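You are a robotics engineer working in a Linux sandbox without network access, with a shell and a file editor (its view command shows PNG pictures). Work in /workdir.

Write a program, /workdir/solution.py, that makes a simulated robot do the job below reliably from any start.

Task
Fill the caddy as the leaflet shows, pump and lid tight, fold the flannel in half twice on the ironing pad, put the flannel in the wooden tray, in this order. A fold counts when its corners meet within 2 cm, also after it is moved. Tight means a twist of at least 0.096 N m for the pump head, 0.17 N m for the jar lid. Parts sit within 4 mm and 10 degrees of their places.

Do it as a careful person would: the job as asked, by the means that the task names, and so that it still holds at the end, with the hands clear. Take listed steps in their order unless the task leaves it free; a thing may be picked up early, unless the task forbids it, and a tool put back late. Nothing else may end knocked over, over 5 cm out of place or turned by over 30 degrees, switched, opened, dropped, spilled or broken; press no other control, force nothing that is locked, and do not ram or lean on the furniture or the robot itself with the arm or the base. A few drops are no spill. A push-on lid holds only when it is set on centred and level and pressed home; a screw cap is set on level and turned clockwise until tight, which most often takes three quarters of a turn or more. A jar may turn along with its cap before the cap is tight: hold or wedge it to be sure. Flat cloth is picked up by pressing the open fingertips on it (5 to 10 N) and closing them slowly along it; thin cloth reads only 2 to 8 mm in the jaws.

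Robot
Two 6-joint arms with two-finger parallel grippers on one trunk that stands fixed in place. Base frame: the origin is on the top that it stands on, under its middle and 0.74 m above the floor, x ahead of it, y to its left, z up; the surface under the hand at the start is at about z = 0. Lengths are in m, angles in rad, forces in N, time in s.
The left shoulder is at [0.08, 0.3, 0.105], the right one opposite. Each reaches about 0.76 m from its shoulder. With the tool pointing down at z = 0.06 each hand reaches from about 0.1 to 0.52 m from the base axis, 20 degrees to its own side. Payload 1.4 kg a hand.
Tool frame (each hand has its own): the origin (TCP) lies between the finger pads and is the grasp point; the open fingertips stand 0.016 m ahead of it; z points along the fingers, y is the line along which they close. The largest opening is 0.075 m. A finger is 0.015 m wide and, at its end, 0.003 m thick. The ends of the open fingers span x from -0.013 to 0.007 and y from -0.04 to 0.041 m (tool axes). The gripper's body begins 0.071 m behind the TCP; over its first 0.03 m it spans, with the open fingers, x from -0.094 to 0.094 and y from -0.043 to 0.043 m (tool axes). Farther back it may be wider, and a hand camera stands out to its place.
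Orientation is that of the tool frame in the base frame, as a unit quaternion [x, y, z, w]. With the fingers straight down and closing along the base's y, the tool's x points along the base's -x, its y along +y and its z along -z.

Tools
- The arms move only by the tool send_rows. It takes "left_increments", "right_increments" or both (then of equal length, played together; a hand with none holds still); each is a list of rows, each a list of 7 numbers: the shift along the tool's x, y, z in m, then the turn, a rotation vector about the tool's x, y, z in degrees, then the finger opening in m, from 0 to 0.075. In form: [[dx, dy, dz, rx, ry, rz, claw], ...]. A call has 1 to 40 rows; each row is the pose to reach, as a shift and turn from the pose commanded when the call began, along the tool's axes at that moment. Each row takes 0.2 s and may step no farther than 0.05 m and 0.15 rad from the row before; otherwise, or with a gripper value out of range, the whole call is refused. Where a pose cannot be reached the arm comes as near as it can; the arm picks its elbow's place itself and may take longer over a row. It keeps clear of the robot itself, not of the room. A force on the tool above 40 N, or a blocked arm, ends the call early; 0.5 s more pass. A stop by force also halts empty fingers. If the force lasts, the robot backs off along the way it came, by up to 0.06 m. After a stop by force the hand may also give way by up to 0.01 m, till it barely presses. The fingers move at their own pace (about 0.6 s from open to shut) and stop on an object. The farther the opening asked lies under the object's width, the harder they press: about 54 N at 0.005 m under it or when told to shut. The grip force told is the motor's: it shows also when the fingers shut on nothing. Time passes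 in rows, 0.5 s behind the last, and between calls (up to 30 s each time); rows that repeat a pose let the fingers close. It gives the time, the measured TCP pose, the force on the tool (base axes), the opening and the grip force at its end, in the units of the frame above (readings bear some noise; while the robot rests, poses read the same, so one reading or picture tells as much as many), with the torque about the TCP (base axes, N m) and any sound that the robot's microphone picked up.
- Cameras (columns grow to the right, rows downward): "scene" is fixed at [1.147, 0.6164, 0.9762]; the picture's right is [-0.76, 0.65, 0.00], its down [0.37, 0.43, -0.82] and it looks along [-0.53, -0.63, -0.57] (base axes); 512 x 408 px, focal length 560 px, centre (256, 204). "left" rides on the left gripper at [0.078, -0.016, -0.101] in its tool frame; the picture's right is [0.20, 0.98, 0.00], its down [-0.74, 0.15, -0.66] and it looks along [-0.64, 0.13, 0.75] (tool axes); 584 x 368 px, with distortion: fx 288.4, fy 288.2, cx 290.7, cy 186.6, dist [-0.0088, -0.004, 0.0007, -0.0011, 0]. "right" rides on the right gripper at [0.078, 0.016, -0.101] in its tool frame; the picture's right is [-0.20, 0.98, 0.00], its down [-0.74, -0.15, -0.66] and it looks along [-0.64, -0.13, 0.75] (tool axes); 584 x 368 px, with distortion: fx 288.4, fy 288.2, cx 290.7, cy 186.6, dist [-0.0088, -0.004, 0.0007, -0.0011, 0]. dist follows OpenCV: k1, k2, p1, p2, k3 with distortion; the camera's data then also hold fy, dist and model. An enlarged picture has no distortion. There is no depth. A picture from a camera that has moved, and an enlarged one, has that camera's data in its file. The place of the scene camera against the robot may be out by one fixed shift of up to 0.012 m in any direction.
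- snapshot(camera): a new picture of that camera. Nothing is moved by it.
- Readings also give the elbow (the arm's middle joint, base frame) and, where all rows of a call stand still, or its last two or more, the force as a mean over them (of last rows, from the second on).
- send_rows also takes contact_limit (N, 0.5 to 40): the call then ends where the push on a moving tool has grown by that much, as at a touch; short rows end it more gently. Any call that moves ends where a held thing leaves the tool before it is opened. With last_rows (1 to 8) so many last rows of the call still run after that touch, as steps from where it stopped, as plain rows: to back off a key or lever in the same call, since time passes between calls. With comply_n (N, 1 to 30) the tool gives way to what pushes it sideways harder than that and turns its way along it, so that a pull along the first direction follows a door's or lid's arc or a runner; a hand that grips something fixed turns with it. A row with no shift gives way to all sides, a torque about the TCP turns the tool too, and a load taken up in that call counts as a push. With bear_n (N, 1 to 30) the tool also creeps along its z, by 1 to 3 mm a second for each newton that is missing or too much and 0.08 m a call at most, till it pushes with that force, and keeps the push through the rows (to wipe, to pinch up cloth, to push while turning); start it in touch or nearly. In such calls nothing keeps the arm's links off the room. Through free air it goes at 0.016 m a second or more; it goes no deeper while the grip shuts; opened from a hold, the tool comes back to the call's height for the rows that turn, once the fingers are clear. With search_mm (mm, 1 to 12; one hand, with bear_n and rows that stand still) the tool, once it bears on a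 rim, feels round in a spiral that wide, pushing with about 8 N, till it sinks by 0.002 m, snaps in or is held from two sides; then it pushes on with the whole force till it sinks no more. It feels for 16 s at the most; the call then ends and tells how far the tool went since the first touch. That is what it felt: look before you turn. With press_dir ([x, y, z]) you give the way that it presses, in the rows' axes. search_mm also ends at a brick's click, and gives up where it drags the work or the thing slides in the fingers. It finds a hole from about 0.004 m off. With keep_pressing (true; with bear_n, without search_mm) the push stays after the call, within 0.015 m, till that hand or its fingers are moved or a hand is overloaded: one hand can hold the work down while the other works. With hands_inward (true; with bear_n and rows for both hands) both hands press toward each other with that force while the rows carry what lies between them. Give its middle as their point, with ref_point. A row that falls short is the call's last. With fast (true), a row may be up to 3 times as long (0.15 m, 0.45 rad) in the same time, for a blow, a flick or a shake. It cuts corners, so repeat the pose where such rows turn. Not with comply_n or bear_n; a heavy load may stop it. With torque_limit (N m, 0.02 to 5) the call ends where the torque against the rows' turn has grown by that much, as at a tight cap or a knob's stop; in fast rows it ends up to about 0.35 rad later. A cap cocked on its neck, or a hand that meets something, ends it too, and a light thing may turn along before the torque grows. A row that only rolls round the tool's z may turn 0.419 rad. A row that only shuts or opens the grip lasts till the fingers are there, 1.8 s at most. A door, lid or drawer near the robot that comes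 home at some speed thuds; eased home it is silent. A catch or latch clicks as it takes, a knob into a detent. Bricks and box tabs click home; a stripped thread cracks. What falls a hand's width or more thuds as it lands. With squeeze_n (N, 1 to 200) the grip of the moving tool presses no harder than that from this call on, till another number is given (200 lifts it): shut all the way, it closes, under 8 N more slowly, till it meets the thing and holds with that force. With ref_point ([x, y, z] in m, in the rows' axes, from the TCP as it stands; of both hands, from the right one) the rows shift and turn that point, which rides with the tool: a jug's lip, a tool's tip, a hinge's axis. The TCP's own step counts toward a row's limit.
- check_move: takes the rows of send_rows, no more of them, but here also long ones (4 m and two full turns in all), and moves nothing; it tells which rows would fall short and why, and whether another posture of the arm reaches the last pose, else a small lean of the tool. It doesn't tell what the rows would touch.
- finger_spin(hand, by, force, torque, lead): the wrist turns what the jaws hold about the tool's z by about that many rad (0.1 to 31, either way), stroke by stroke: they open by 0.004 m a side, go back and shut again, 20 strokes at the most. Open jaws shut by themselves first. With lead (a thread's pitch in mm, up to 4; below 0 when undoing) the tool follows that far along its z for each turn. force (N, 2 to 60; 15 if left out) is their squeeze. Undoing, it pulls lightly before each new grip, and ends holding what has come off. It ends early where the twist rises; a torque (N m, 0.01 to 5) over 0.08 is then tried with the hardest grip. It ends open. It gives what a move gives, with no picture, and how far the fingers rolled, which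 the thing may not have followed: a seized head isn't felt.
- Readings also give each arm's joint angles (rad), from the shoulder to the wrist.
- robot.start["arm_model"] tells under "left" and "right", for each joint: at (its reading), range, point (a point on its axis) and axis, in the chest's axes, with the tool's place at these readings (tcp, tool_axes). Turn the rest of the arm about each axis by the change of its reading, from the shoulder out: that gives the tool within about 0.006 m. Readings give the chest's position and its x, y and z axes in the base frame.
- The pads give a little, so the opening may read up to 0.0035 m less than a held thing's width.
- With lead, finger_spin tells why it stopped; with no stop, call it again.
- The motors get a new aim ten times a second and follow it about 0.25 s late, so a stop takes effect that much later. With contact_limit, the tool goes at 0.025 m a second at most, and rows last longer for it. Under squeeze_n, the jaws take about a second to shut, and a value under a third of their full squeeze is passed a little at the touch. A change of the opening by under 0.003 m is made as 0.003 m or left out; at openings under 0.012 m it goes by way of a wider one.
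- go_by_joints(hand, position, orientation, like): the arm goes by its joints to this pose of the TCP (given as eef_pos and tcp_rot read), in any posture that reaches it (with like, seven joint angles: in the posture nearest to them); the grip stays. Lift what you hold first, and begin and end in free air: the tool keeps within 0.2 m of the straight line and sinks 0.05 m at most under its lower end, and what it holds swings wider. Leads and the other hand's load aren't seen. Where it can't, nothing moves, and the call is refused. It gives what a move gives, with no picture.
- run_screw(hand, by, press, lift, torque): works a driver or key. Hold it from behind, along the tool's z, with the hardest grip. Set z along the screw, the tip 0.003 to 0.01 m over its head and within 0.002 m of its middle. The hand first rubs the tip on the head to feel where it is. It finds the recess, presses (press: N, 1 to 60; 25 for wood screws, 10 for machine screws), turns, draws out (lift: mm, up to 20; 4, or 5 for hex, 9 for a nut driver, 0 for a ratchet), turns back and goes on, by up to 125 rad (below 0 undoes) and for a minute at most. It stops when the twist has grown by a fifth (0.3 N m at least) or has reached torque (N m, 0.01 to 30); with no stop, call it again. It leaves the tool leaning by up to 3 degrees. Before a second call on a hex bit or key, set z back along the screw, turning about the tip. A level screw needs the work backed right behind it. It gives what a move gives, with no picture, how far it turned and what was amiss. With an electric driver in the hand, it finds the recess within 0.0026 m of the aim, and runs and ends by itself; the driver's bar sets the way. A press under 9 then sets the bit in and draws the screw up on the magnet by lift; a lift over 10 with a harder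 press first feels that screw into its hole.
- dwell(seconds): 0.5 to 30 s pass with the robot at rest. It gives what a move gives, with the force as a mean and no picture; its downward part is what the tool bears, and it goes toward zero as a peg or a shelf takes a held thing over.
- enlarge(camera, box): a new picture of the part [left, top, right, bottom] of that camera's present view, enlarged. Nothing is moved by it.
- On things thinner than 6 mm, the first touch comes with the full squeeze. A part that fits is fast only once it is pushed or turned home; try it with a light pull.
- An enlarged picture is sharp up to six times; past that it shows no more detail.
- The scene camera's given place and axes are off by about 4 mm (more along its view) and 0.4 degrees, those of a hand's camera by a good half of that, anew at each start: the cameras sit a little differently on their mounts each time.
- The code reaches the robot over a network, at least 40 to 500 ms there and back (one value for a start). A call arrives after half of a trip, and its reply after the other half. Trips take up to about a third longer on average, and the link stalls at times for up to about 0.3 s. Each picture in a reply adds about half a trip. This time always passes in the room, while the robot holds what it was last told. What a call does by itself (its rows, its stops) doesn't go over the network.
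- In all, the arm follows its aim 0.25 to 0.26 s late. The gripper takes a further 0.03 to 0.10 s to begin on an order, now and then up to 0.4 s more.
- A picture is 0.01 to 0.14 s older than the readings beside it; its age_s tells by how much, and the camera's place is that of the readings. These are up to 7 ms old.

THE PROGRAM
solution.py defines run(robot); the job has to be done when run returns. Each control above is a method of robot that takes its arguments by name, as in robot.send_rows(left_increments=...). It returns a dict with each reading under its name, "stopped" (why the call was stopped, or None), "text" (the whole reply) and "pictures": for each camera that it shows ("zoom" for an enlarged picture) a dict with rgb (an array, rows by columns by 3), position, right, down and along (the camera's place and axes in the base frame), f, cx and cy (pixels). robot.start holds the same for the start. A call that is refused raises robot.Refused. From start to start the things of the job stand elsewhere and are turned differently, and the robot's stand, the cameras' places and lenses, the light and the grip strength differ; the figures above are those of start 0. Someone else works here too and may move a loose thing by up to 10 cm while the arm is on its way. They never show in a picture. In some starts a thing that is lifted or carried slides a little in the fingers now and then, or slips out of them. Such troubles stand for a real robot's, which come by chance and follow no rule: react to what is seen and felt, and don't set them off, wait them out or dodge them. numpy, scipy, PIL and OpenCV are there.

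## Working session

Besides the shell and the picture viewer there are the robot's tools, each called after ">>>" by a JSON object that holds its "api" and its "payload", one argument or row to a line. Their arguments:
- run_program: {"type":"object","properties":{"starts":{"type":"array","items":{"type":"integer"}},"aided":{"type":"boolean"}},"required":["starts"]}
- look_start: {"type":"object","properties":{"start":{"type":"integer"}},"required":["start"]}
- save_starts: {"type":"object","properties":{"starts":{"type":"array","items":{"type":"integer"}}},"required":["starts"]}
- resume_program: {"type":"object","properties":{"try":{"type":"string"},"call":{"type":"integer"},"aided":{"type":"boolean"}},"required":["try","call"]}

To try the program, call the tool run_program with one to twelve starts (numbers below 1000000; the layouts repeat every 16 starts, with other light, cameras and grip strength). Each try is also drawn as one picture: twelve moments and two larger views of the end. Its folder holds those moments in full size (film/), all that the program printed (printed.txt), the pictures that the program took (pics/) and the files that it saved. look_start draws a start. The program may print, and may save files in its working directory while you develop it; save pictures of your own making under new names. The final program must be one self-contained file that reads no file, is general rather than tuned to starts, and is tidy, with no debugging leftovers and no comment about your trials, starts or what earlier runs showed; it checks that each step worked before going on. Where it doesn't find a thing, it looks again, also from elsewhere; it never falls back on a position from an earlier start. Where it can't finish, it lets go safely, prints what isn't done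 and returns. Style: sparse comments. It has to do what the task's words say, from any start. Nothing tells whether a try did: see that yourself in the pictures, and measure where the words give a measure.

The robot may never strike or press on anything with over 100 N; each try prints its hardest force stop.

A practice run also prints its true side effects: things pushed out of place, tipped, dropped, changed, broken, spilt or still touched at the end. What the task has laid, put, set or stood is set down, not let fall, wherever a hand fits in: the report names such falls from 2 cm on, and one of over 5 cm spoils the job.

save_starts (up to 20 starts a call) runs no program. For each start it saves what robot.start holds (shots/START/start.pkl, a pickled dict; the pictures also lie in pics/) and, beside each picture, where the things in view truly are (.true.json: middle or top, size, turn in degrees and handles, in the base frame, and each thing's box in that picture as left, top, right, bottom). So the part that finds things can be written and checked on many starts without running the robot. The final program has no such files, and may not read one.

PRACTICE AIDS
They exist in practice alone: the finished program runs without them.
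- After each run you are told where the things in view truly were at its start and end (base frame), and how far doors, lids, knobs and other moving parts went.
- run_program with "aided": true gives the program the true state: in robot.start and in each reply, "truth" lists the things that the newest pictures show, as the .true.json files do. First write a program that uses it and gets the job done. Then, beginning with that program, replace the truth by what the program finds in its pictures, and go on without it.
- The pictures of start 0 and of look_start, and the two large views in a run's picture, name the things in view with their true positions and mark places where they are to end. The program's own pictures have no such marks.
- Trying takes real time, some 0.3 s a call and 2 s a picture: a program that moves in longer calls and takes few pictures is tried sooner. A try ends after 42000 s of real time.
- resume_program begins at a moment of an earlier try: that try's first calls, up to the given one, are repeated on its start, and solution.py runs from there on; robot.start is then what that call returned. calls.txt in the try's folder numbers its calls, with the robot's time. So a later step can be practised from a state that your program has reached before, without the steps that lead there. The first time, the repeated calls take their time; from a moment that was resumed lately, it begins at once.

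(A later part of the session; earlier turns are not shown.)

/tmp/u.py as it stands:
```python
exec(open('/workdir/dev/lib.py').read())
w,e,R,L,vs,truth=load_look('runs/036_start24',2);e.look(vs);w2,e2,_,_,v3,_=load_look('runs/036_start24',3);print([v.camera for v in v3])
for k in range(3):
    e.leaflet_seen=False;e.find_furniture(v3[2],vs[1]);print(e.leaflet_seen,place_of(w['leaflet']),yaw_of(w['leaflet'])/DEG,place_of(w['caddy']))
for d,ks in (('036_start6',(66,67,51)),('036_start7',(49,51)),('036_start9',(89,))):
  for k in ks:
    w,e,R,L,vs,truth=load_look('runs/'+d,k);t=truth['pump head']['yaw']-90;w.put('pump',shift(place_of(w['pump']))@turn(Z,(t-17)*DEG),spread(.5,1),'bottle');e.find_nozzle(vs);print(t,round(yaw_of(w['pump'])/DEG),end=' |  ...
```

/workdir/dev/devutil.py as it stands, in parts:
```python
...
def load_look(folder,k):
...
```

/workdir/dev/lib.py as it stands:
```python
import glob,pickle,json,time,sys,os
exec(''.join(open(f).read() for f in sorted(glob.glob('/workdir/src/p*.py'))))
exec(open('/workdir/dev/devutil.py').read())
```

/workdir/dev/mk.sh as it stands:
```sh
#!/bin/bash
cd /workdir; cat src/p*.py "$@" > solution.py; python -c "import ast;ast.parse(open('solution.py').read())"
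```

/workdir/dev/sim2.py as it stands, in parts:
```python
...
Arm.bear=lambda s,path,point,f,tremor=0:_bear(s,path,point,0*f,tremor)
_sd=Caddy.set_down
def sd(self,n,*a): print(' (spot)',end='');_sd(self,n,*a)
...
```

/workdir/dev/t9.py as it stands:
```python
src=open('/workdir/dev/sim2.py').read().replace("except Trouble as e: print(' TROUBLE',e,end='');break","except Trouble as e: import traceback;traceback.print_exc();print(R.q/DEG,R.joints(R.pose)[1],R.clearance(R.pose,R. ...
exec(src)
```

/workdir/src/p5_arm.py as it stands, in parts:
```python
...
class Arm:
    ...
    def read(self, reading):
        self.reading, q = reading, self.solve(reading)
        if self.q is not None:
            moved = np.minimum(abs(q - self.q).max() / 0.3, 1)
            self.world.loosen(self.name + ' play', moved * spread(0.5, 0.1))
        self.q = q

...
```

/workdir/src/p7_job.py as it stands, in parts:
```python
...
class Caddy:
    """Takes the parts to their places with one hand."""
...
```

```bash
cd /workdir; cat src/p1_geo.py src/p3_view.py src/p4_map.py
```

```text
"""Fill the guest caddy, fold the flannel twice and lay it in the wooden tray.

Edge models of the things are fitted to the scene and hand pictures in one filter, which also
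learns how far the arms' readings are off. Every move is planned against that map.
"""
from collections import namedtuple
from contextlib import suppress
from functools import cached_property

import cv2
import numpy as np
from numpy.linalg import inv, norm
from scipy.sparse.csgraph import dijkstra
from scipy.spatial import ConvexHull
from scipy.spatial.transform import Rotation

MM = 1e-3
DEG = np.pi / 180
X, Y, Z = np.eye(3)
RANDOM = np.random.default_rng(0)


class Trouble(Exception):
    """A step did not work out."""


class Slip(Trouble):
    """What the hand held has left it."""


# ---------------------------------------------------------------- poses

def unit(v):
    return v / np.maximum(norm(v, axis=-1, keepdims=True), 1e-12)


def wrap(angle, period=2 * np.pi):
    return (angle + period / 2) % period - period / 2


def small(twist):
    """Pose from a shift and a rotation vector."""
    twist = np.asarray(twist, float)
    rows = twist.reshape(-1, 6)
    T = np.tile(np.eye(4), (len(rows), 1, 1))
    T[:, :3, :3] = Rotation.from_rotvec(rows[:, 3:]).as_matrix()
    T[:, :3, 3] = rows[:, :3]
    return T.reshape(*twist.shape[:-1], 4, 4)


def shift(p):
    p = np.asarray(p, float)
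    T = np.tile(np.eye(4), (*p.shape[:-1], 1, 1))
    T[..., :3, 3] = p
    return T


def turn(axis, angle):
    return small(np.multiply.outer(angle, np.r_[0, 0, 0, axis]))


def frame(rotation, p):
    T = shift(p)
    T[:3, :3] = rotation.as_matrix()
    return T


def between(A, B):
    """The twist, in A's axes, that takes A to B."""
    D = inv(A) @ B
    turned = Rotation.from_matrix(D[..., :3, :3].reshape(-1, 3, 3)).as_rotvec()
    return np.concatenate([D[..., :3, 3], turned.reshape(*D.shape[:-2], 3)], -1)


def carry(T, points):
    return points @ np.swapaxes(T[..., :3, :3], -1, -2) + T[..., None, :3, 3]


def adjoint(T):
    R = T[:3, :3]
    return np.block([[R, np.cross(T[:3, 3], R.T).T], [np.zeros((3, 3)), R]])


def place_of(T):
    return T[..., :3, 3]


def yaw_of(T):
    return np.arctan2(T[..., 1, 0] - T[..., 0, 1], T[..., 0, 0] + T[..., 1, 1])


def tilt_of(T):
    return np.arccos(np.clip(T[..., 2, 2], -1, 1))


def upright(T):
    return shift(place_of(T)) @ turn(Z, yaw_of(T))


def raised(T, height):
    return shift(np.multiply.outer(height, Z)) @ T


def aimed(yaw, pitch):
    """Fingers down, then swung out by pitch toward the bearing yaw."""
    return turn(Z, yaw) @ turn(Y, np.pi - np.asarray(pitch))


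def spread(shift_sd, turn_sd):
    return np.diag(np.r_[np.broadcast_to(shift_sd, 3) * MM, np.broadcast_to(turn_sd, 3) * DEG] ** 2)


# ---------------------------------------------------------------- pictures

def lens_pose(picture):
    axes = np.c_[picture['right'], picture['down'], picture['along']]
    return frame(Rotation.from_matrix(axes), picture['position'])


class View:
    """One picture; its pose T is set by the map."""

    def __init__(self, picture, camera):
        self.camera, self.rgb, self.T = camera, picture['rgb'], lens_pose(picture)
        self.f = np.array([picture['f'], picture.get('fy', picture['f'])])
        self.centre = np.array([picture['cx'], picture['cy']]) - 0.5
        self.dist = np.array(picture.get('dist', np.zeros(5)), float)
        self.image = cv2.GaussianBlur(np.log(self.rgb.astype(np.float32) + 40), (0, 0), 0.7)
        self.size = np.array(self.rgb.shape[1::-1])
        self.mask = self.covered = np.zeros(self.rgb.shape[:2], bool)
        self.ridges, self.tint = {}, np.zeros(3)

    @cached_property
    def purple(self):
        return np.minimum(self.image[..., 0], self.image[..., 2]) - self.image[..., 1]

    @cached_property
    def cloth(self):
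        """The pixels on and next to the flannel."""
        patch = cv2.morphologyEx((self.purple > 0.07).astype(np.uint8), cv2.MORPH_OPEN, np.ones((3, 3)))
        return cv2.dilate(patch, np.ones((7, 7))) > 0

    def pixels(self, P):
        """Pixels of points in the camera's own frame."""
        x = P[..., :2] / np.maximum(P[..., 2:], 1e-3)
        if self.dist.any():
            k1, k2, p1, p2 = self.dist[:4]
            u, v = x[..., :1], x[..., 1:]
            r = np.minimum(u * u + v * v, 3)
            skew = np.concatenate([2 * p1 * u * v + p2 * (r + 2 * u * u), p1 * (r + 2 * v * v) + 2 * p2 * u * v], -1)
            x = x * (1 + k1 * r + k2 * r * r) + skew * (r < 3)
        return x * self.f + self.centre

    def project(self, P):
        return self.pixels(carry(inv(self.T), P))

    def shows(self, uv):
        return ((uv > 3) & (uv < self.size - 4)).all(-1) & ~self.look_up(self.mask, uv)

    def look_up(self, layer, uv):
        u, v = np.moveaxis(np.clip(np.round(uv), 0, self.size - 1).astype(int), -1, 0)
        return layer[v, u]

    def cover(self, pieces, margin):
        """The pixels that convex pieces, grown by a margin, take up."""
        covered = np.zeros(self.mask.shape, np.uint8)
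        for corners in pieces:
            P = carry(inv(self.T), corners)
            if P[:, 2].min() > 0.02:
                hull = cv2.convexHull(np.round(self.pixels(P)).astype(np.int32))
                cv2.fillConvexPoly(covered, hull, 1)
                cv2.polylines(covered, [hull], True, 1, max(1, int(3 + 2 * margin * self.f[0] / P[:, 2].max())))
        return covered > 0

    def find_edges(self, uv, normal, span):
        """Offset along each normal to the likeliest edge within span pixels, and its strength."""
        offsets = np.arange(-2 * span - 2, 2 * span + 3) / 2
        across = uv[:, None] + normal[:, None] * offsets[:, None]
        along = normal[:, None, ::-1] * [1.2, -1.2]
        profile = sum(cv2.remap(self.image, (across + k * along).astype(np.float32), None, cv2.INTER_LINEAR,
                                borderMode=cv2.BORDER_REPLICATE) for k in (-1, 0, 1)) / 3
        slope = norm(profile[:, 2:] - profile[:, :-2], axis=-1)
        left, middle, right, offsets = slope[:, :-2], slope[:, 1:-1], slope[:, 2:], offsets[2:-2]
        merit = (middle >= left) * (middle > right) * np.sqrt(middle) * np.exp(-(offsets / span) ** 2)
        best = np.arange(len(uv)), merit.argmax(1)
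        a, b, c = left[best], middle[best], right[best]
        offset = offsets[best[1]] + np.clip(0.25 * (a - c) / np.minimum(a - 2 * b + c, -1e-6), -0.5, 0.5)
        return offset, (merit[best] > 0) * np.clip((b - 0.015) / 0.06, 0, 1)

    def ridge(self, blur):
        """Per pixel and direction: how much there is an edge near it that runs that way."""
        if blur not in self.ridges:
            gx, gy = (cv2.Sobel(self.image, -1, *order) / 8 for order in ((1, 0), (0, 1)))
            slopes = np.stack([norm(gy * np.cos(a) - gx * np.sin(a), axis=2) for a in np.arange(8) * np.pi / 8], -1)
            sharp = np.clip(slopes - np.roll(slopes, 4, -1), 0, None).astype(np.float32)
            sharp = cv2.dilate(sharp / (sharp + 0.03), np.ones((2 * blur - 1,) * 2, np.uint8))
            self.ridges[blur] = cv2.GaussianBlur(sharp, (0, 0), 0.8 * blur)
        return self.ridges[blur]

    def likeness(self, colour, uv):
        gap = self.look_up(self.image, uv) - colour - self.tint
        light = gap.mean(-1, keepdims=True)
        return np.exp(-0.5 * ((light[..., 0] / 0.35) ** 2 + (norm(gap - light, axis=-1) / 0.13) ** 2))

    def average(self, values, uv, weights):
        shown = weights * self.shows(uv)
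        return (values * shown).sum(-1) / (0.6 * shown.sum(-1) + 0.4 * weights.sum(-1) + 1e-9)

    def colour_evidence(self, shape, T):
        """Whether the shape's colour shows at each of the poses T (in the camera's frame), and not all round it."""
        uv = self.pixels(carry(T, shape.patches))
        angles = np.arange(10) * np.pi / 5
        halo = self.pixels(carry(T, shape.middle[None]) + 1.1 * shape.size * np.c_[np.cos(angles), np.sin(angles), 0 * angles])
        inside = self.average(2 * self.likeness(shape.colour, uv) - 0.6, uv, np.ones(uv.shape[:-1]))
        return inside - 0.7 * (self.shows(halo) * self.likeness(shape.colour, halo)).mean(-1)

    def edge_evidence(self, shape, T, blur, index):
        eyes = place_of(inv(T))
        P, facing = shape.outline(eyes, index), shape.facing(eyes)[:, index]
        uv = self.pixels(carry(T, P))
        run = self.pixels(carry(T, P + shape.tangents[index] * MM)) - uv
        way = np.round(np.arctan2(run[..., 1], run[..., 0]) * 8 / np.pi).astype(int) % 8
        edge = np.take_along_axis(self.look_up(self.ridge(blur), uv), way[..., None], -1)[..., 0]
        return self.average(2 * edge - 0.6, uv, facing)


def anneal(rate, guesses, step, blurs=(4, 4, 3, 3, 2, 2, 1, 1, 1)):
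    """Random search for the best guess, on ever sharper edges and in ever smaller steps."""
    for i, blur in enumerate(blurs):
        best = guesses[np.argsort(-rate(guesses, blur))[:int(8 + 90 * 0.55 ** i)]]
        guesses = np.vstack([best, step(best[np.arange(300) % len(best)], 0.7 ** i)])
    merit = rate(guesses, blurs[-1])
    return guesses[merit.argmax()], merit.max()


# ---------------------------------------------------------------- the map

ON_TABLE = spread((15, 15, 0.03), (0.02, 0.02, 6))
FAR = 0.03


def within(P, corners, margin):
    return ((P > corners.min(0) - margin) & (P < corners.max(0) + margin)).all(-1)


class Map:
    """Poses of things and cameras and the errors of the arms, with one covariance for all."""

    def __init__(self):
        self.value, self.slot, self.parent, self.arms = {}, {}, {}, {}
        self.cov = np.zeros((0, 0))
        self.things = []

    def set(self, name, value, cov, parent=None):
        if name not in self.slot:
            self.slot[name] = slice(len(self.cov), len(self.cov) + 6)
            self.cov = np.pad(self.cov, (0, 6))
        at = self.slot[name]
        self.cov[at, :] = self.cov[:, at] = 0
        self.cov[at, at] = cov
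        self.value[name], self.parent[name] = value, parent
        if name in SHAPES and name not in self.things:
            self.things.append(name)

    def forget(self, name):
        self.things = [other for other in self.things if name not in (other, self.parent[other])]

    def put(self, name, T, cov, parent=None):
        self.set(name, inv(self[parent]) @ T if parent else T, cov, parent)

    def loosen(self, name, cov):
        self.cov[self.slot[name], self.slot[name]] += cov

    def state(self):
        return dict(self.value), self.cov.copy()

    def restore(self, state):
        self.value, self.cov = dict(state[0]), state[1].copy()

    def locate(self, name):
        """The pose in the room, and how it moves with the unknowns."""
        if name is None:
            return np.eye(4), np.zeros((6, len(self.cov)))
        if name in self.arms:
            return self.arms[name].locate()
        T, J = self.locate(self.parent[name])
        T = T @ self.value[name]
        J[:, self.slot[name]] += adjoint(T)
        return T, J

    def __getitem__(self, name):
        return self.locate(name)[0]

    def doubt(self, name):
        """Covariance of a pose in its own axes."""
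        T, J = self.locate(name)
        J = adjoint(inv(T)) @ J
        return J @ self.cov @ J.T

    def distance(self, P, allow, mover=None):
        """How far the points are from the table, the things and the rest of the robot, up to FAR, plus allowances."""
        flat = P.reshape(-1, 3)
        post = np.hypot(flat[:, 0], flat[:, 1]) - np.interp(flat[:, 2], (0.03, 0.08), (0.055, 0.025))
        d = np.minimum(np.minimum(flat[:, 2], post), FAR)
        layers = {}
        for name in self.things:
            if allow.get(name, 0) < 1 and self.parent[name] not in self.arms:
                T, shape = self[name], SHAPES[name]
                corners = carry(T, shape.points)
                low, high = corners.min(0) - FAR - abs(shape.radii).max(), corners.max(0) + FAR + abs(shape.radii).max()
                layer = int(high[2] / 0.05) + 1
                if layer not in layers:
                    index = np.flatnonzero(flat[:, 2] < 0.05 * layer)
                    layers[layer] = index, flat[index, 0], flat[index, 1]
                index, x, y = layers[layer]
                near = index[(x > low[0]) & (x < high[0]) & (y > low[1]) & (y < high[1])]
                d[near] = np.minimum(d[near], shape.distance(carry(inv(T), flat[near]), name == 'tray') + allow.get(name, 0))
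        for pieces in (arm.pieces() for arm in self.arms.values() if mover not in (None, arm)):
            index = np.flatnonzero(within(flat, np.vstack(pieces), 2 * FAR))
            for piece in pieces * bool(len(index)):
                near = index[within(flat[index], piece, 2 * FAR)]
                d[near] = np.minimum(d[near], convex(piece)(flat[near]) - 12 * MM)
        return d.reshape(P.shape[:-1])

    def aim(self, view):
        """Gives the view its pose and tint; masks the arms, and the flannel once it has no known shape."""
        view.T, view.covered = self[view.camera], False
        for arm in self.arms.values():
            own = view.camera == arm.lens
            doubt = 2 * self.cov[self.slot[arm.lens]][2].max() ** 0.5 if own else 0.8 * np.trace(self.doubt(arm.name)[:3, :3]) ** 0.5
            view.covered = view.covered | view.cover(arm.pieces(own), 2 * MM + doubt)
        view.mask = view.covered | view.cloth & ('flannel' not in self.things)
        tints = [np.zeros((8, 3))]
        for name in self.things:
            uv = view.project(carry(self[name], SHAPES[name].patches))
            tints.append(view.look_up(view.image, uv[view.shows(uv)]) - SHAPES[name].colour)
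        view.tint = np.median(np.vstack(tints), 0)

    def in_sight(self, view):
        """Per thing, the edge points that nothing hides."""
        poses = {name: self[name] for name in self.things}
        eye, seen = place_of(view.T), {}
        for name, T in poses.items():
            P = carry(T, SHAPES[name].outline(place_of(inv(T) @ view.T)))
            index = np.flatnonzero(view.shows(view.project(P)))
            for other, To in poses.items():
                if len(index):
                    back = inv(To)
                    index = index[~SHAPES[other].hides(carry(back, P[index]), carry(back, eye[None])[0])]
            if len(index) >= 6:
                seen[name] = index
        return seen

    def models(self, view):
        for name, index in view.seen.items():
            yield (name, SHAPES[name], index) + self.locate(name)
        for arm in self.arms.values():
            if view.camera == arm.lens and not arm.gripping and arm.width > 0.045:
                J = arm.locate()[1]
                for T in arm.fingers(self[arm.name], arm.width):
                    yield 'fingers', FINGER_EDGES, slice(None), T, J

    def fit(self, views, delta=None):
        """Iterated Kalman update on the edges in the views; notes in each how well the things match."""
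        prior, information = dict(self.value), inv(self.cov)
        delta = np.zeros(len(self.cov)) if delta is None else delta
        for step, width in enumerate((1, 1, 0.7, 0.5, 0.3, 0.15, 0, 0, None)):
            for name, value in prior.items():
                change = delta[self.slot[name]]
                self.value[name] = value + change if value.ndim == 1 else value @ small(change)
            if width is None:
                break
            H, b = information.copy(), -information @ delta
            for view in views:
                if step in (0, 4):
                    self.aim(view)
                    view.seen = self.in_sight(view)
                view.T, lens = self.locate(view.camera)
                view.match = {}
                for name, shape, index, T, J in self.models(view):
                    P = carry(T, shape.outline(place_of(inv(T) @ view.T), index))
                    probes = np.stack([0 * P + X, 0 * P + Y, 0 * P + Z, shape.tangents[index] @ T[:3, :3].T])
                    uv = view.project(P)
                    slopes = (view.project(P + 1e-5 * probes) - uv) / 1e-5
                    normal = unit(slopes[3])[:, ::-1] * [-1, 1]
                    G = (slopes[:3] * normal).sum(-1).T
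                    A, J = np.c_[G, np.cross(P, G)], J - lens
                    unsure = np.sqrt(((A @ (J @ self.cov @ J.T)) * A).sum(1).mean())
                    span = int(2.5 + width * min(2 + 2.5 * unsure, 7))
                    offset, strength = view.find_edges(uv, normal, span)
                    noise = np.hypot(0.6, shape.rough * norm(G, axis=1))
                    weight = strength / (1 + (2.5 * offset / (noise * span)) ** 2) ** 1.5 / (2 * noise) ** 2
                    H += J.T @ ((A.T * weight) @ A) @ J
                    b += J.T @ (A.T @ (weight * offset))
                    view.match[name] = (abs(offset) < 1.5 * noise) * np.minimum(2 * strength, 1)
            delta = delta + np.linalg.solve(H, b)
        self.cov = inv(H)
        self.cov = (self.cov + self.cov.T) / 2
        for view in views:
            view.T = self[view.camera]

    def align(self, view):
        """A first guess for fit, when the camera's pose is too uncertain for it."""
        self.aim(view)
        T, J = self.locate(view.camera)
        J = adjoint(inv(T)) @ J
        cov = J @ self.cov @ J.T + spread(0.5, 0.1)
        sure = inv(cov)
        seen = {name: index[::max(2, len(index) // 60)] for name, index in self.in_sight(view).items()
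                if self.parent[name] not in self.arms and name != 'leaflet'}
        if not seen:
            return None
        P = np.vstack([carry(inv(T) @ self[name], SHAPES[name].points[index]) for name, index in seen.items()])
        flow = ((view.pixels(carry(small(1e-5 * np.eye(6)), P)) - view.pixels(P)) / 1e-5).reshape(6, -1)

        def rate(twists, blur):
            back, merit = inv(T @ small(twists)), -0.004 * (twists @ sure * twists).sum(1)
            for name, index in seen.items():
                at = back @ self[name]
                merit += len(index) / len(P) * (view.edge_evidence(SHAPES[name], at, blur, index)
                                                + 0.1 * blur * view.colour_evidence(SHAPES[name], at))
            return merit

        def step(twists, scale):
            stride = inv(4 * sure + flow @ flow.T / len(P) / (4 * scale) ** 2)
            return twists + RANDOM.multivariate_normal(np.zeros(6), stride, len(twists))

        guesses = RANDOM.multivariate_normal(np.zeros(6), 1.5 * cov, 2500)
        return self.cov @ J.T @ sure @ anneal(rate, guesses, step, (6, 5, 4, 3, 3, 2, 2, 1))[0]

    def overlap(self, name, T):
        """Whether the thing, at each of the poses, would be inside another one."""
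        P, inside = carry(T, SHAPES[name].patches[::2]), np.zeros(len(T), bool)
        for other in self.things:
            To, shape = self[other], SHAPES[other]
            if name not in (other, self.parent[other]):
                near = norm(place_of(T) - place_of(To), axis=1) < 1.5 * (shape.size + SHAPES[name].size)
                inside[near] |= (shape.distance(carry(inv(To), P[near]), False) < -MM).any(-1)
        return inside

    def search(self, name, views, guesses, scatter, index=None):
        """The pose near the guesses at which the views show the thing best, and its merit."""
        shape = SHAPES[name]
        index = slice(None, None, max(1, len(shape.points) // 100)) if index is None else index
        scatter = np.array(scatter) * ([1] * 5 + [shape.period > 0])
        quarters = shape.period > 0 and name not in ('flannel', 'leaflet')

        for view in views:
            self.aim(view)
            view.mask = view.covered | view.cloth & (name != 'flannel')
            view.mask |= view.cover([carry(self[other], SHAPES[other].outline(place_of(inv(self[other]) @ view.T)))
                                     for other in self.things if SHAPES[other].size < 0.1
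                                     and other not in (name, self.parent.get(name)) and self.parent[other] != name], -MM)

        def colour(T, cap):
            return sum(np.minimum(view.colour_evidence(shape, inv(view.T) @ T), cap) for view in views)

        def rate(T, blur):
            edges = sum(view.edge_evidence(shape, inv(view.T) @ T, blur, index) for view in views)
            return edges + colour(T, 0.12 * blur + 0.1) - 2 * (T[:, 2, 3] < MM) * self.overlap(name, T)

        def step(T, scale):
            twists = RANDOM.normal(size=(len(T), 6)) * scatter * scale * RANDOM.uniform(0.2, 1, (len(T), 1))
            twists[::7, 5] += (scale > 0.3) * quarters * RANDOM.integers(4, size=len(T[::7])) * np.pi / 2
            return T @ small(twists)

        guesses = guesses[np.argsort(-colour(guesses, 1))[:3000]]
        return anneal(rate, guesses[np.argsort(self.overlap(name, guesses), kind='stable')[:900]], step)

    def search_table(self, name, views, about, reach, swing=np.pi):
        """The same for a thing that stands on the table, within reach of a pose."""
        shape = SHAPES[name]
        twists = RANDOM.uniform(-1, 1, (15000, 6)) * [reach, reach, 0, 0, 0, swing * (shape.period > 0)]
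        step = 5 * MM + 0.1 * shape.size
        about = shift(place_of(about) * [1, 1, 0]) @ turn(Z, yaw_of(about))
        return self.search(name, views, about @ small(twists), (step, step, 0, 0, 0, step / shape.size))
```

```bash
cd /workdir; python - <<'E'
s=open('dev/sim2.py').read()
s=s.replace("_sd=Caddy.set_down","_feel=Caddy.feel\nCaddy.feel=lambda s,*a:(_feel(s,*a),True)[1]\n_sd=Caddy.set_down")
open('dev/sim2.py','w').write(s)
s=open('/tmp/u.py').read()
s=s.replace("w2,e2,_,_,v3,_=load_look('runs/036_start24',3);print([v.camera for v in v3])","v3=vs;print([v.camera for v in v3])")
open('/tmp/u.py','w').write(s)
E
(timeout 500 python dev/sim2.py 0,2,6 2>&1 | tail -12 | cut -c1-600) & python /tmp/u.py; wait
```

```text
['scene', 'right lens', 'scene']
True [ 0.0051 -0.6816  0.    ] 4.8922585750358785 [ 0.2191 -0.6235 -0.    ]
True [ 0.0054 -0.6817  0.    ] 4.980930163249665 [ 0.2191 -0.6235 -0.    ]
True [ 0.0052 -0.6817  0.    ] 4.91158656320439 [ 0.2191 -0.6235 -0.    ]
13.0 12 | 13.0 15 | 16.0 15 | 17.0 17 | 0.0 1 | -6.0 -4 | 0  bottle 0.20/22125,65,135,25,135,65,135!,25,135!,65!,135,25,18, pump 0.08/4 jar 0.24/9110,110,110,110,110!,110!, lid 0.17/3 holder 0.14/9 (spot) dish 0.28/2 rest 0.37/7 tealight 0.22/7 soap 0.37/4 shade 0.30/15  sim 1027 s, cpu 13
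2  bottle 0.21/22125,60,150,150,55,150!,150!,60!,150,30, pump 0.03/4 jar 0.25/9130,135,135,135!,135!, lid 0.09/3 holder 0.11/9 (spot) dish 0.33/4 rest 0.35/7 tealight 0.16/7 soap 0.29/4 shade 0.24/15  sim 964 s, cpu 12
6  bottle 0.19/22125,60,135,20,135,65,135!,30,135!,60!,135,30,15, pump 0.07/4 jar 0.21/9100,105,105,105,105!,105!,105!, lid 0.18/3 holder 0.20/9 (spot) dish 0.08/1 rest 0.41/7 tealight 0.36/7 soap 0.31/4 shade 0.27/15  sim 1053 s, cpu 12
```

```bash
cd /workdir; dev/mk.sh dev/devutil.py dev/shim.py dev/xe.py dev/xg.py dev/xj.py
```

```text
(no output)
```

>>> {"api": "run_program", "payload": {
  "starts": [48,49,50,51,52,53,54,55],
  "aided": true
}}

```text
start 48: the program ran to its end; ended at 601 s after 262 calls; force stops 0; side effects: none; picture: runs/038_start48/film.png
truly, at the start (base frame, m): dispenser bottle middle [0.331, -0.718, 0.049], turned 115.0 degrees; hand cream jar middle [0.336, -0.536, 0.021], turned 95.0 degrees; tealight holder middle [0.423, -0.653, 0.017], turned 89.0 degrees; red tealight middle [0.422, -0.572, 0.008], turned 62.0 degrees; amber glass shade middle [0.423, -0.491, 0.028], turned 89.0 degrees; soap dish middle [0.496, -0.669, 0.008], turned -173.0 degrees; slatted soap rest middle [0.335, -0.472, 0.008], turned 90.0 degrees; honey soap middle [0.495, -0.511, 0.011], turned 171.0 degrees; pump head middle [0.351, -0.62, 0.051], turned 95.0 degrees; jar lid middle [0.415, -0.771, 0.007], turned 91.0 degrees; flannel middle [0.324, -0.249, 0.025], its own corners [[0.48, -0.384, 0.026], [0.459, -0.103, 0.027], [0.176, -0.119, 0.025], [0.197, -0.4, 0.025]], 100% lying open; ironing pad top [0.325, -0.25, 0.022], turned 92.0 degrees; wooden tray top [0.231, 0.061, 0.005], turned 82.0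 degrees; bamboo caddy middle [0.23, -0.615, 0.009], turned 90.0 degrees; caddy leaflet middle [0.059, -0.654, 0.133], turned 90.0 degrees; pump block middle [0.344, -0.621, 0.027], turned 95.0 degrees
truly, at the end (base frame, m): dispenser bottle middle [0.227, -0.711, 0.055], turned 105.0 degrees; hand cream jar middle [0.336, -0.536, 0.021], turned 95.0 degrees; tealight holder middle [0.423, -0.653, 0.017], turned 89.0 degrees; red tealight middle [0.422, -0.572, 0.008], turned 62.0 degrees; amber glass shade middle [0.423, -0.491, 0.028], turned 89.0 degrees; soap dish middle [0.496, -0.669, 0.008], turned -173.0 degrees; slatted soap rest middle [0.335, -0.472, 0.008], turned 90.0 degrees; honey soap middle [0.495, -0.511, 0.011], turned 171.0 degrees; pump head middle [0.233, -0.713, 0.094], turned 75.0 degrees; jar lid middle [0.415, -0.771, 0.007], turned 91.0 degrees; flannel middle [0.324, -0.249, 0.025], its own corners [[0.48, -0.384, 0.026], [0.459, -0.103, 0.027], [0.176, -0.119, 0.025], [0.197, -0.4, 0.025]], 100% lying open; ironing pad top [0.325, -0.25, 0.022], turned 92.0 degrees; wooden tray top [0.231, 0.061, 0.005], turned 82.0 degrees; bamboo caddy middle [0.228, -0.609, 0.009], turned 89.0 degrees; caddy leaflet middle [0.059, -0.654, 0.133], turned 90.0 degrees; pump block middle [0.344, -0.62, 0.027], turned 95.0 degrees

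start 49: the program ran to its end; ended at 1213 s after 629 calls; force stops 0; side effects: none; picture: runs/038_start49/film.png
truly, at the start (base frame, m): dispenser bottle middle [0.283, -0.778, 0.049], turned 113.0 degrees; hand cream jar middle [0.275, -0.604, 0.021], turned 82.0 degrees; tealight holder middle [0.37, -0.695, 0.017], turned 90.0 degrees; red tealight middle [0.434, -0.636, 0.008], turned 73.0 degrees; amber glass shade middle [0.367, -0.556, 0.028], turned 75.0 degrees; soap dish middle [0.455, -0.785, 0.008], turned 179.0 degrees; slatted soap rest middle [0.285, -0.522, 0.008], turned 90.0 degrees; honey soap middle [0.448, -0.557, 0.011], turned -158.0 degrees; pump head middle [0.301, -0.697, 0.051], turned 98.0 degrees; jar lid middle [0.382, -0.774, 0.007], turned 91.0 degrees; flannel middle [0.297, -0.3, 0.025], its own corners [[0.462, -0.425, 0.026], [0.424, -0.146, 0.027], [0.142, -0.18, 0.025], [0.181, -0.459, 0.025]], 100% lying open; ironing pad top [0.299, -0.301, 0.022], turned 95.0 degrees; wooden tray top [0.23, 0.028, 0.005], turned 89.0 degrees; bamboo caddy middle [0.18, -0.665, 0.009], turned 90.0 degrees; caddy leaflet middle [-0.06, -0.607, 0.133], turned 81.0 degrees; pump block middle [0.295, -0.698, 0.027], turned 98.0 degrees
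truly, at the end (base frame, m): dispenser bottle middle [0.283, -0.778, 0.049], turned 113.0 degrees; hand cream jar middle [0.275, -0.604, 0.021], turned 82.0 degrees; tealight holder middle [0.177, -0.633, 0.023], turned -76.0 degrees; red tealight middle [0.177, -0.633, 0.04], turned 47.0 degrees; amber glass shade middle [0.176, -0.632, 0.06], turned 46.0 degrees; soap dish middle [0.455, -0.785, 0.008], turned 179.0 degrees; slatted soap rest middle [0.285, -0.522, 0.008], turned 90.0 degrees; honey soap middle [0.448, -0.557, 0.011], turned -158.0 degrees; pump head middle [0.301, -0.697, 0.051], turned 98.0 degrees; jar lid middle [0.382, -0.774, 0.007], turned 91.0 degrees; flannel middle [0.297, -0.3, 0.025], its own corners [[0.462, -0.425, 0.026], [0.424, -0.146, 0.027], [0.142, -0.18, 0.025], [0.181, -0.459, 0.025]], 100% lying open; ironing pad top [0.299, -0.301, 0.022], turned 95.0 degrees; wooden tray top [0.23, 0.028, 0.005], turned 89.0 degrees; bamboo caddy middle [0.177, -0.664, 0.009], turned 91.0 degrees; pump block middle [0.295, -0.698, 0.027], turned 98.0 degrees; caddy leaflet middle [-0.06, -0.607, 0.133], turned 81.0 degrees

start 50: the program ran to its end; ended at 12012 s after 5112 calls; force stops 0; side effects: none; picture: runs/038_start50/film.png
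truly, at the start (base frame, m): dispenser bottle middle [0.325, -0.729, 0.049], turned 102.0 degrees; hand cream jar middle [0.349, -0.558, 0.021], turned 85.0 degrees; tealight holder middle [0.42, -0.645, 0.017], turned 90.0 degrees; red tealight middle [0.42, -0.585, 0.008], turned 90.0 degrees; amber glass shade middle [0.433, -0.519, 0.028], turned 72.0 degrees; soap dish middle [0.504, -0.678, 0.008], turned 171.0 degrees; slatted soap rest middle [0.344, -0.487, 0.008], turned 85.0 degrees; honey soap middle [0.51, -0.549, 0.011], turned -178.0 degrees; pump head middle [0.345, -0.637, 0.051], turned 105.0 degrees; jar lid middle [0.416, -0.758, 0.007], turned 69.0 degrees; flannel middle [0.319, -0.263, 0.025], its own corners [[0.473, -0.4, 0.026], [0.458, -0.119, 0.027], [0.174, -0.13, 0.025], [0.19, -0.411, 0.025]], 100% lying open; ironing pad top [0.321, -0.264, 0.022], turned 91.0 degrees; wooden tray top [0.23, 0.053, 0.005], turned 79.0 degrees; bamboo caddy middle [0.23, -0.615, 0.009], turned 90.0 degrees; pump block middle [0.339, -0.638, 0.027], turned 105.0 degrees; caddy leaflet middle [-0.012, -0.643, 0.133], turned 91.0 degrees
truly, at the end (base frame, m): dispenser bottle middle [0.223, -0.691, 0.055], turned 96.0 degrees; hand cream jar middle [0.219, -0.625, 0.027], turned -55.0 degrees; tealight holder middle [0.214, -0.558, 0.023], turned 66.0 degrees; red tealight middle [0.42, -0.585, 0.008], turned 90.0 degrees; amber glass shade middle [0.433, -0.519, 0.028], turned 72.0 degrees; soap dish middle [0.475, -0.683, 0.008], turned -131.0 degrees; slatted soap rest middle [0.344, -0.487, 0.008], turned 85.0 degrees; honey soap middle [0.51, -0.549, 0.011], turned -178.0 degrees; pump head middle [0.345, -0.637, 0.051], turned 105.0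 degrees; jar lid middle [0.416, -0.758, 0.007], turned 69.0 degrees; flannel middle [0.319, -0.263, 0.025], its own corners [[0.473, -0.4, 0.026], [0.458, -0.119, 0.027], [0.174, -0.13, 0.025], [0.19, -0.411, 0.025]], 100% lying open; pump block middle [0.339, -0.638, 0.027], turned 105.0 degrees; bamboo caddy middle [0.215, -0.588, 0.009], turned 94.0 degrees; wooden tray middle [0.23, 0.053, 0.015], turned 79.0 degrees; ironing pad middle [0.321, -0.264, 0.011], turned 91.0 degrees
 File "solution.py", line 2073, in run
    try: globals().get('experiment',_run)(Spy(robot))
         ~~~~~~~~~~~~~~~~~~~~~~~~~~~~~~~~^^^^^^^^^^^^
  File "solution.py", line 2201, in experiment
    C.install(n)
    ~~~~~~~~~^^^
  File "solution.py", line 2062, in g
    t0=time.process_time();log('>',n,*[x for x in a if isinstance(x,(str,float,int))]);r=f(self,*a,**k)
                                                                                         ~^^^^^^^^^^^^^
  File "solution.py", line 1677, in install
    raise Trouble(reason)
<run_path>.Trouble: the dish does not go into its place

start 51: the program ran to its end; ended at 11821 s after 5207 calls; force stops 0; side effects: wr slats is still touched; picture: runs/038_start51/film.png
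truly, at the start (base frame, m): dispenser bottle middle [0.351, -0.719, 0.049], turned 86.0 degrees; hand cream jar middle [0.326, -0.539, 0.021], turned 94.0 degrees; tealight holder middle [0.42, -0.645, 0.017], turned 90.0 degrees; red tealight middle [0.42, -0.585, 0.008], turned 90.0 degrees; amber glass shade middle [0.429, -0.517, 0.028], turned 86.0 degrees; soap dish middle [0.497, -0.669, 0.008], turned 178.0 degrees; slatted soap rest middle [0.345, -0.467, 0.008], turned 88.0 degrees; honey soap middle [0.505, -0.552, 0.011], turned 168.0 degrees; pump head middle [0.342, -0.618, 0.051], turned 81.0 degrees; jar lid middle [0.448, -0.753, 0.007], turned 89.0 degrees; flannel middle [0.293, -0.262, 0.025], its own corners [[0.444, -0.402, 0.026], [0.434, -0.121, 0.027], [0.15, -0.127, 0.025], [0.16, -0.408, 0.025]], 100% lying open; ironing pad top [0.294, -0.263, 0.022], turned 90.0 degrees; bamboo caddy middle [0.23, -0.615, 0.009], turned 90.0 degrees; pump block middle [0.336, -0.617, 0.027], turned 81.0 degrees; caddy leaflet middle [-0.015, -0.64, 0.133], turned 81.0 degrees; wooden tray middle [0.255, 0.064, 0.015], turned 81.0 degrees
truly, at the end (base frame, m): dispenser bottle middle [0.222, -0.7, 0.055], turned 12.0 degrees; tealight holder middle [0.222, -0.568, 0.023], turned 82.0 degrees; red tealight middle [0.42, -0.585, 0.008], turned 90.0 degrees; amber glass shade middle [0.429, -0.517, 0.028], turned 86.0 degrees; soap dish middle [0.222, -0.498, 0.014], turned -89.0 degrees; slatted soap rest middle [0.348, -0.462, 0.022], turned 90.0 degrees; honey soap middle [0.505, -0.552, 0.011], turned 168.0 degrees; pump head middle [0.342, -0.618, 0.051], turned 81.0 degrees; jar lid middle [0.448, -0.753, 0.007], turned 89.0 degrees; flannel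 middle [0.293, -0.262, 0.025], its own corners [[0.444, -0.402, 0.026], [0.434, -0.121, 0.027], [0.15, -0.127, 0.025], [0.16, -0.408, 0.025]], 100% lying open; ironing pad top [0.294, -0.263, 0.022], turned 90.0 degrees; pump block middle [0.336, -0.617, 0.027], turned 81.0 degrees; bamboo caddy middle [0.221, -0.598, 0.009], turned 90.0 degrees; ironing pad middle [0.294, -0.263, 0.011], turned 90.0 degrees; wooden tray middle [0.255, 0.064, 0.015], turned 81.0 degrees; caddy leaflet middle [-0.023, -0.64, 0.133], turned 83.0 degrees
py", line 1622, in set_down
    self.bring(PARTS[name]._replace(depth=50 * (name == 'pump'), rim=0), target)
    ~~~~~~~~~~^^^^^^^^^^^^^^^^^^^^^^^^^^^^^^^^^^^^^^^^^^^^^^^^^^^^^^^^^^^^^^^^^^
  File "solution.py", line 2062, in g
    t0=time.process_time();log('>',n,*[x for x in a if isinstance(x,(str,float,int))]);r=f(self,*a,**k)
                                                                                         ~^^^^^^^^^^^^^
  File "solution.py", line 1497, in bring
    raise Trouble('the %s does not go into its place' % arm.held)
<run_path>.Trouble: the rest does not go into its place

start 52: the program ran to its end; ended at 989 s after 487 calls; force stops 0; side effects: none; picture: runs/038_start52/film.png
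truly, at the start (base frame, m): dispenser bottle middle [0.33, -0.739, 0.049], turned 98.0 degrees; hand cream jar middle [0.321, -0.55, 0.021], turned 84.0 degrees; tealight holder middle [0.414, -0.646, 0.017], turned 94.0 degrees; red tealight middle [0.411, -0.562, 0.008], turned 96.0 degrees; amber glass shade middle [0.42, -0.48, 0.028], turned 79.0 degrees; soap dish middle [0.501, -0.695, 0.008], turned 161.0 degrees; slatted soap rest middle [0.335, -0.472, 0.008], turned 90.0 degrees; honey soap middle [0.505, -0.492, 0.011], turned -162.0 degrees; pump head middle [0.339, -0.631, 0.051], turned 87.0 degrees; jar lid middle [0.413, -0.769, 0.007], turned 82.0 degrees; flannel middle [0.31, -0.254, 0.025], its own corners [[0.457, -0.399, 0.026], [0.455, -0.118, 0.027], [0.172, -0.114, 0.025], [0.173, -0.396, 0.025]], 100% lying open; ironing pad top [0.311, -0.255, 0.022], turned 88.0 degrees; wooden tray top [0.363, 0.072, 0.005], turned 78.0 degrees; bamboo caddy middle [0.23, -0.615, 0.009], turned 90.0 degrees; caddy leaflet middle [0.022, -0.671, 0.133], turned 99.0 degrees; pump block middle [0.333, -0.63, 0.027], turned 87.0 degrees
truly, at the end (base frame, m): dispenser bottle middle [0.218, -0.694, 0.055], turned 28.0 degrees; hand cream jar middle [0.321, -0.55, 0.021], turned 84.0 degrees; tealight holder middle [0.414, -0.646, 0.017], turned 94.0 degrees; red tealight middle [0.411, -0.562, 0.008], turned 96.0 degrees; amber glass shade middle [0.42, -0.48, 0.028], turned 79.0 degrees; soap dish middle [0.501, -0.695, 0.008], turned 161.0 degrees; slatted soap rest middle [0.335, -0.472, 0.008], turned 90.0 degrees; honey soap middle [0.505, -0.492, 0.011], turned -162.0 degrees; pump head middle [0.224, -0.696, 0.094], turned 70.0 degrees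; jar lid middle [0.413, -0.769, 0.007], turned 82.0 degrees; flannel middle [0.31, -0.254, 0.025], its own corners [[0.457, -0.399, 0.026], [0.455, -0.118, 0.027], [0.172, -0.114, 0.025], [0.173, -0.396, 0.025]], 100% lying open; ironing pad top [0.311, -0.255, 0.022], turned 88.0 degrees; wooden tray top [0.363, 0.072, 0.005], turned 78.0 degrees; bamboo caddy middle [0.222, -0.593, 0.009], turned 87.0 degrees; pump block middle [0.333, -0.63, 0.027], turned 87.0 degrees; caddy leaflet middle [0.022, -0.671, 0.133], turned 99.0 degrees

start 53: the program ran to its end; ended at 721 s after 379 calls; force stops 0; side effects: none; picture: runs/038_start53/film.png
truly, at the start (base frame, m): dispenser bottle middle [0.344, -0.704, 0.049], turned 110.0 degrees; hand cream jar middle [0.33, -0.542, 0.021], turned 86.0 degrees; tealight holder middle [0.422, -0.648, 0.017], turned 89.0 degrees; red tealight middle [0.437, -0.567, 0.008], turned 52.0 degrees; amber glass shade middle [0.429, -0.47, 0.028], turned 73.0 degrees; soap dish middle [0.502, -0.695, 0.008], turned -170.0 degrees; slatted soap rest middle [0.338, -0.457, 0.008], turned 84.0 degrees; honey soap middle [0.513, -0.497, 0.011], turned 167.0 degrees; pump head middle [0.348, -0.619, 0.051], turned 93.0 degrees; jar lid middle [0.423, -0.746, 0.007], turned 97.0 degrees; flannel middle [0.309, -0.246, 0.025], its own corners [[0.465, -0.381, 0.026], [0.446, -0.101, 0.027], [0.162, -0.115, 0.025], [0.181, -0.396, 0.025]], 100% lying open; ironing pad top [0.31, -0.247, 0.022], turned 91.0 degrees; wooden tray top [0.295, 0.084, 0.005], turned 77.0 degrees; bamboo caddy middle [0.23, -0.615, 0.009], turned 90.0 degrees; pump block middle [0.342, -0.619, 0.027], turned 93.0 degrees; caddy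 leaflet middle [0.002, -0.656, 0.133], turned 100.0 degrees
truly, at the end (base frame, m): dispenser bottle middle [0.344, -0.704, 0.049], turned 110.0 degrees; hand cream jar middle [0.33, -0.542, 0.021], turned 86.0 degrees; tealight holder middle [0.226, -0.584, 0.023], turned 13.0 degrees; red tealight middle [0.225, -0.583, 0.04], turned -40.0 degrees; amber glass shade middle [0.225, -0.585, 0.06], turned 45.0 degrees; soap dish middle [0.502, -0.695, 0.008], turned -170.0 degrees; slatted soap rest middle [0.338, -0.457, 0.008], turned 84.0 degrees; honey soap middle [0.513, -0.497, 0.011], turned 167.0 degrees; pump head middle [0.348, -0.619, 0.051], turned 93.0 degrees; jar lid middle [0.423, -0.746, 0.007], turned 97.0 degrees; flannel middle [0.309, -0.246, 0.025], its own corners [[0.465, -0.381, 0.026], [0.446, -0.101, 0.027], [0.162, -0.115, 0.025], [0.181, -0.396, 0.025]], 100% lying open; ironing pad top [0.31, -0.247, 0.022], turned 91.0 degrees; wooden tray top [0.295, 0.084, 0.005], turned 77.0 degrees; bamboo caddy middle [0.227, -0.613, 0.009], turned 91.0 degrees; pump block middle [0.342, -0.619, 0.027], turned 93.0 degrees; caddy leaflet middle [0.002, -0.656, 0.133], turned 100.0 degrees

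start 54: the program ran to its end; ended at 6076 s after 2577 calls; force stops 0; side effects: none; picture: runs/038_start54/film.png
truly, at the start (base frame, m): dispenser bottle middle [0.325, -0.703, 0.049], turned 98.0 degrees; hand cream jar middle [0.335, -0.545, 0.021], turned 90.0 degrees; tealight holder middle [0.416, -0.648, 0.017], turned 94.0 degrees; red tealight middle [0.46, -0.57, 0.008], turned 87.0 degrees; amber glass shade middle [0.431, -0.503, 0.028], turned 94.0 degrees; soap dish middle [0.505, -0.705, 0.008], turned -176.0 degrees; slatted soap rest middle [0.351, -0.48, 0.008], turned 89.0 degrees; honey soap middle [0.505, -0.487, 0.011], turned -163.0 degrees; pump head middle [0.327, -0.621, 0.051], turned 89.0 degrees; jar lid middle [0.415, -0.758, 0.007], turned 102.0 degrees; flannel middle [0.305, -0.259, 0.025], its own corners [[0.457, -0.4, 0.026], [0.447, -0.119, 0.027], [0.163, -0.124, 0.025], [0.173, -0.405, 0.025]], 100% lying open; ironing pad top [0.307, -0.261, 0.022], turned 90.0 degrees; wooden tray top [0.304, 0.09, 0.005], turned 118.0 degrees; bamboo caddy middle [0.23, -0.615, 0.009], turned 90.0 degrees; pump block middle [0.321, -0.621, 0.027], turned 89.0 degrees; caddy leaflet middle [0.065, -0.688, 0.133], turned 89.0 degrees
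truly, at the end (base frame, m): dispenser bottle middle [0.231, -0.718, 0.055], turned 84.0 degrees; hand cream jar middle [0.227, -0.652, 0.027], turned -51.0 degrees; tealight holder middle [0.226, -0.586, 0.023], turned 63.0 degrees; red tealight middle [0.46, -0.57, 0.008], turned 87.0 degrees; amber glass shade middle [0.431, -0.503, 0.028], turned 94.0 degrees; soap dish middle [0.224, -0.517, 0.014], turned 92.0 degrees; slatted soap rest middle [0.351, -0.48, 0.008], turned 89.0 degrees; honey soap middle [0.505, -0.487, 0.011], turned -163.0 degrees; pump head middle [0.327, -0.621, 0.051], turned 89.0 degrees; jar lid middle [0.415, -0.758, 0.007], turned 102.0 degrees; flannel middle [0.305, -0.259, 0.025], its own corners [[0.457, -0.4, 0.026], [0.447, -0.119, 0.027], [0.163, -0.124, 0.025], [0.173, -0.405, 0.025]], 100% lying open; ironing pad top [0.307, -0.261, 0.022], turned 90.0 degrees; wooden tray top [0.304, 0.09, 0.005], turned 118.0 degrees; pump block middle [0.321, -0.621, 0.027], turned 89.0 degrees; bamboo caddy middle [0.227, -0.617, 0.009], turned 92.0 degrees; caddy leaflet middle [0.065, -0.688, 0.133], turned 89.0 degrees
py", line 2062, in g
    t0=time.process_time();log('>',n,*[x for x in a if isinstance(x,(str,float,int))]);r=f(self,*a,**k)
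                                                                                         ~^^^^^^^^^^^^^
  File "solution.py", line 1673, in install
    self.find_lost(name)
    ~~~~~~~~~~~~~~^^^^^^
  File "solution.py", line 1649, in find_lost
    self.find_missing()
    ~~~~~~~~~~~~~~~~~^^
  File "solution.py", line 1359, in find_missing
    raise Trouble('not found: ' + ', '.join(name for name in SHAPES if name not in world.things))
<run_path>.Trouble: not found: dish

start 55: the program ran to its end; ended at 1173 s after 582 calls; force stops 0; side effects: wr dish is still touched; picture: runs/038_start55/film.png
truly, at the start (base frame, m): dispenser bottle middle [0.333, -0.716, 0.049], turned 86.0 degrees; hand cream jar middle [0.352, -0.552, 0.021], turned 91.0 degrees; tealight holder middle [0.409, -0.647, 0.017], turned 85.0 degrees; red tealight middle [0.414, -0.581, 0.008], turned 95.0 degrees; amber glass shade middle [0.431, -0.51, 0.028], turned 100.0 degrees; soap dish middle [0.496, -0.726, 0.008], turned 179.0 degrees; slatted soap rest middle [0.351, -0.488, 0.008], turned 92.0 degrees; honey soap middle [0.514, -0.53, 0.011], turned 173.0 degrees; pump head middle [0.327, -0.627, 0.051], turned 90.0 degrees; jar lid middle [0.41, -0.717, 0.007], turned 90.0 degrees; flannel middle [0.294, -0.261, 0.025], its own corners [[0.449, -0.398, 0.026], [0.432, -0.117, 0.027], [0.149, -0.129, 0.025], [0.165, -0.41, 0.025]], 100% lying open; ironing pad top [0.295, -0.262, 0.022], turned 91.0 degrees; wooden tray top [0.348, 0.072, 0.005], turned 123.0 degrees; bamboo caddy middle [0.23, -0.615, 0.009], turned 90.0 degrees; pump block middle [0.321, -0.627, 0.027], turned 90.0 degrees; caddy leaflet middle [0.011, -0.652, 0.133], turned 90.0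 degrees
truly, at the end (base frame, m): dispenser bottle middle [0.229, -0.709, 0.055], turned 62.0 degrees; hand cream jar middle [0.225, -0.645, 0.027], turned -48.0 degrees; tealight holder middle [0.221, -0.577, 0.023], turned 60.0 degrees; red tealight middle [0.414, -0.581, 0.008], turned 95.0 degrees; amber glass shade middle [0.431, -0.51, 0.028], turned 100.0 degrees; soap dish middle [0.215, -0.506, 0.034], turned -86.0 degrees; slatted soap rest middle [0.351, -0.488, 0.008], turned 92.0 degrees; honey soap middle [0.514, -0.53, 0.011], turned 173.0 degrees; pump head middle [0.327, -0.627, 0.051], turned 90.0 degrees; jar lid middle [0.41, -0.717, 0.007], turned 90.0 degrees; flannel middle [0.294, -0.261, 0.025], its own corners [[0.449, -0.398, 0.026], [0.432, -0.117, 0.027], [0.149, -0.129, 0.025], [0.165, -0.41, 0.025]], 100% lying open; ironing pad top [0.295, -0.262, 0.022], turned 91.0 degrees; wooden tray top [0.348, 0.072, 0.005], turned 123.0 degrees; bamboo caddy middle [0.222, -0.608, 0.009], turned 94.0 degrees; pump block middle [0.321, -0.627, 0.027], turned 90.0 degrees; caddy leaflet middle [0.011, -0.652, 0.133], turned 90.0 degrees
 g
    t0=time.process_time();log('>',n,*[x for x in a if isinstance(x,(str,float,int))]);r=f(self,*a,**k)
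                                                                                         ~^^^^^^^^^^^^^
  File "solution.py", line 1487, in bring
    arm.go(over(part.depth + 19))
    ~~~~~~^^^^^^^^^^^^^^^^^^^^^^^
  File "solution.py", line 985, in go
    if not self.follow(self.route(goal)):
                       ~~~~~~~~~~^^^^^^
  File "solution.py", line 957, in route
    raise Trouble('the %s hand finds no clear way' % self.name)
<run_path>.Trouble: the right hand finds no clear way
```

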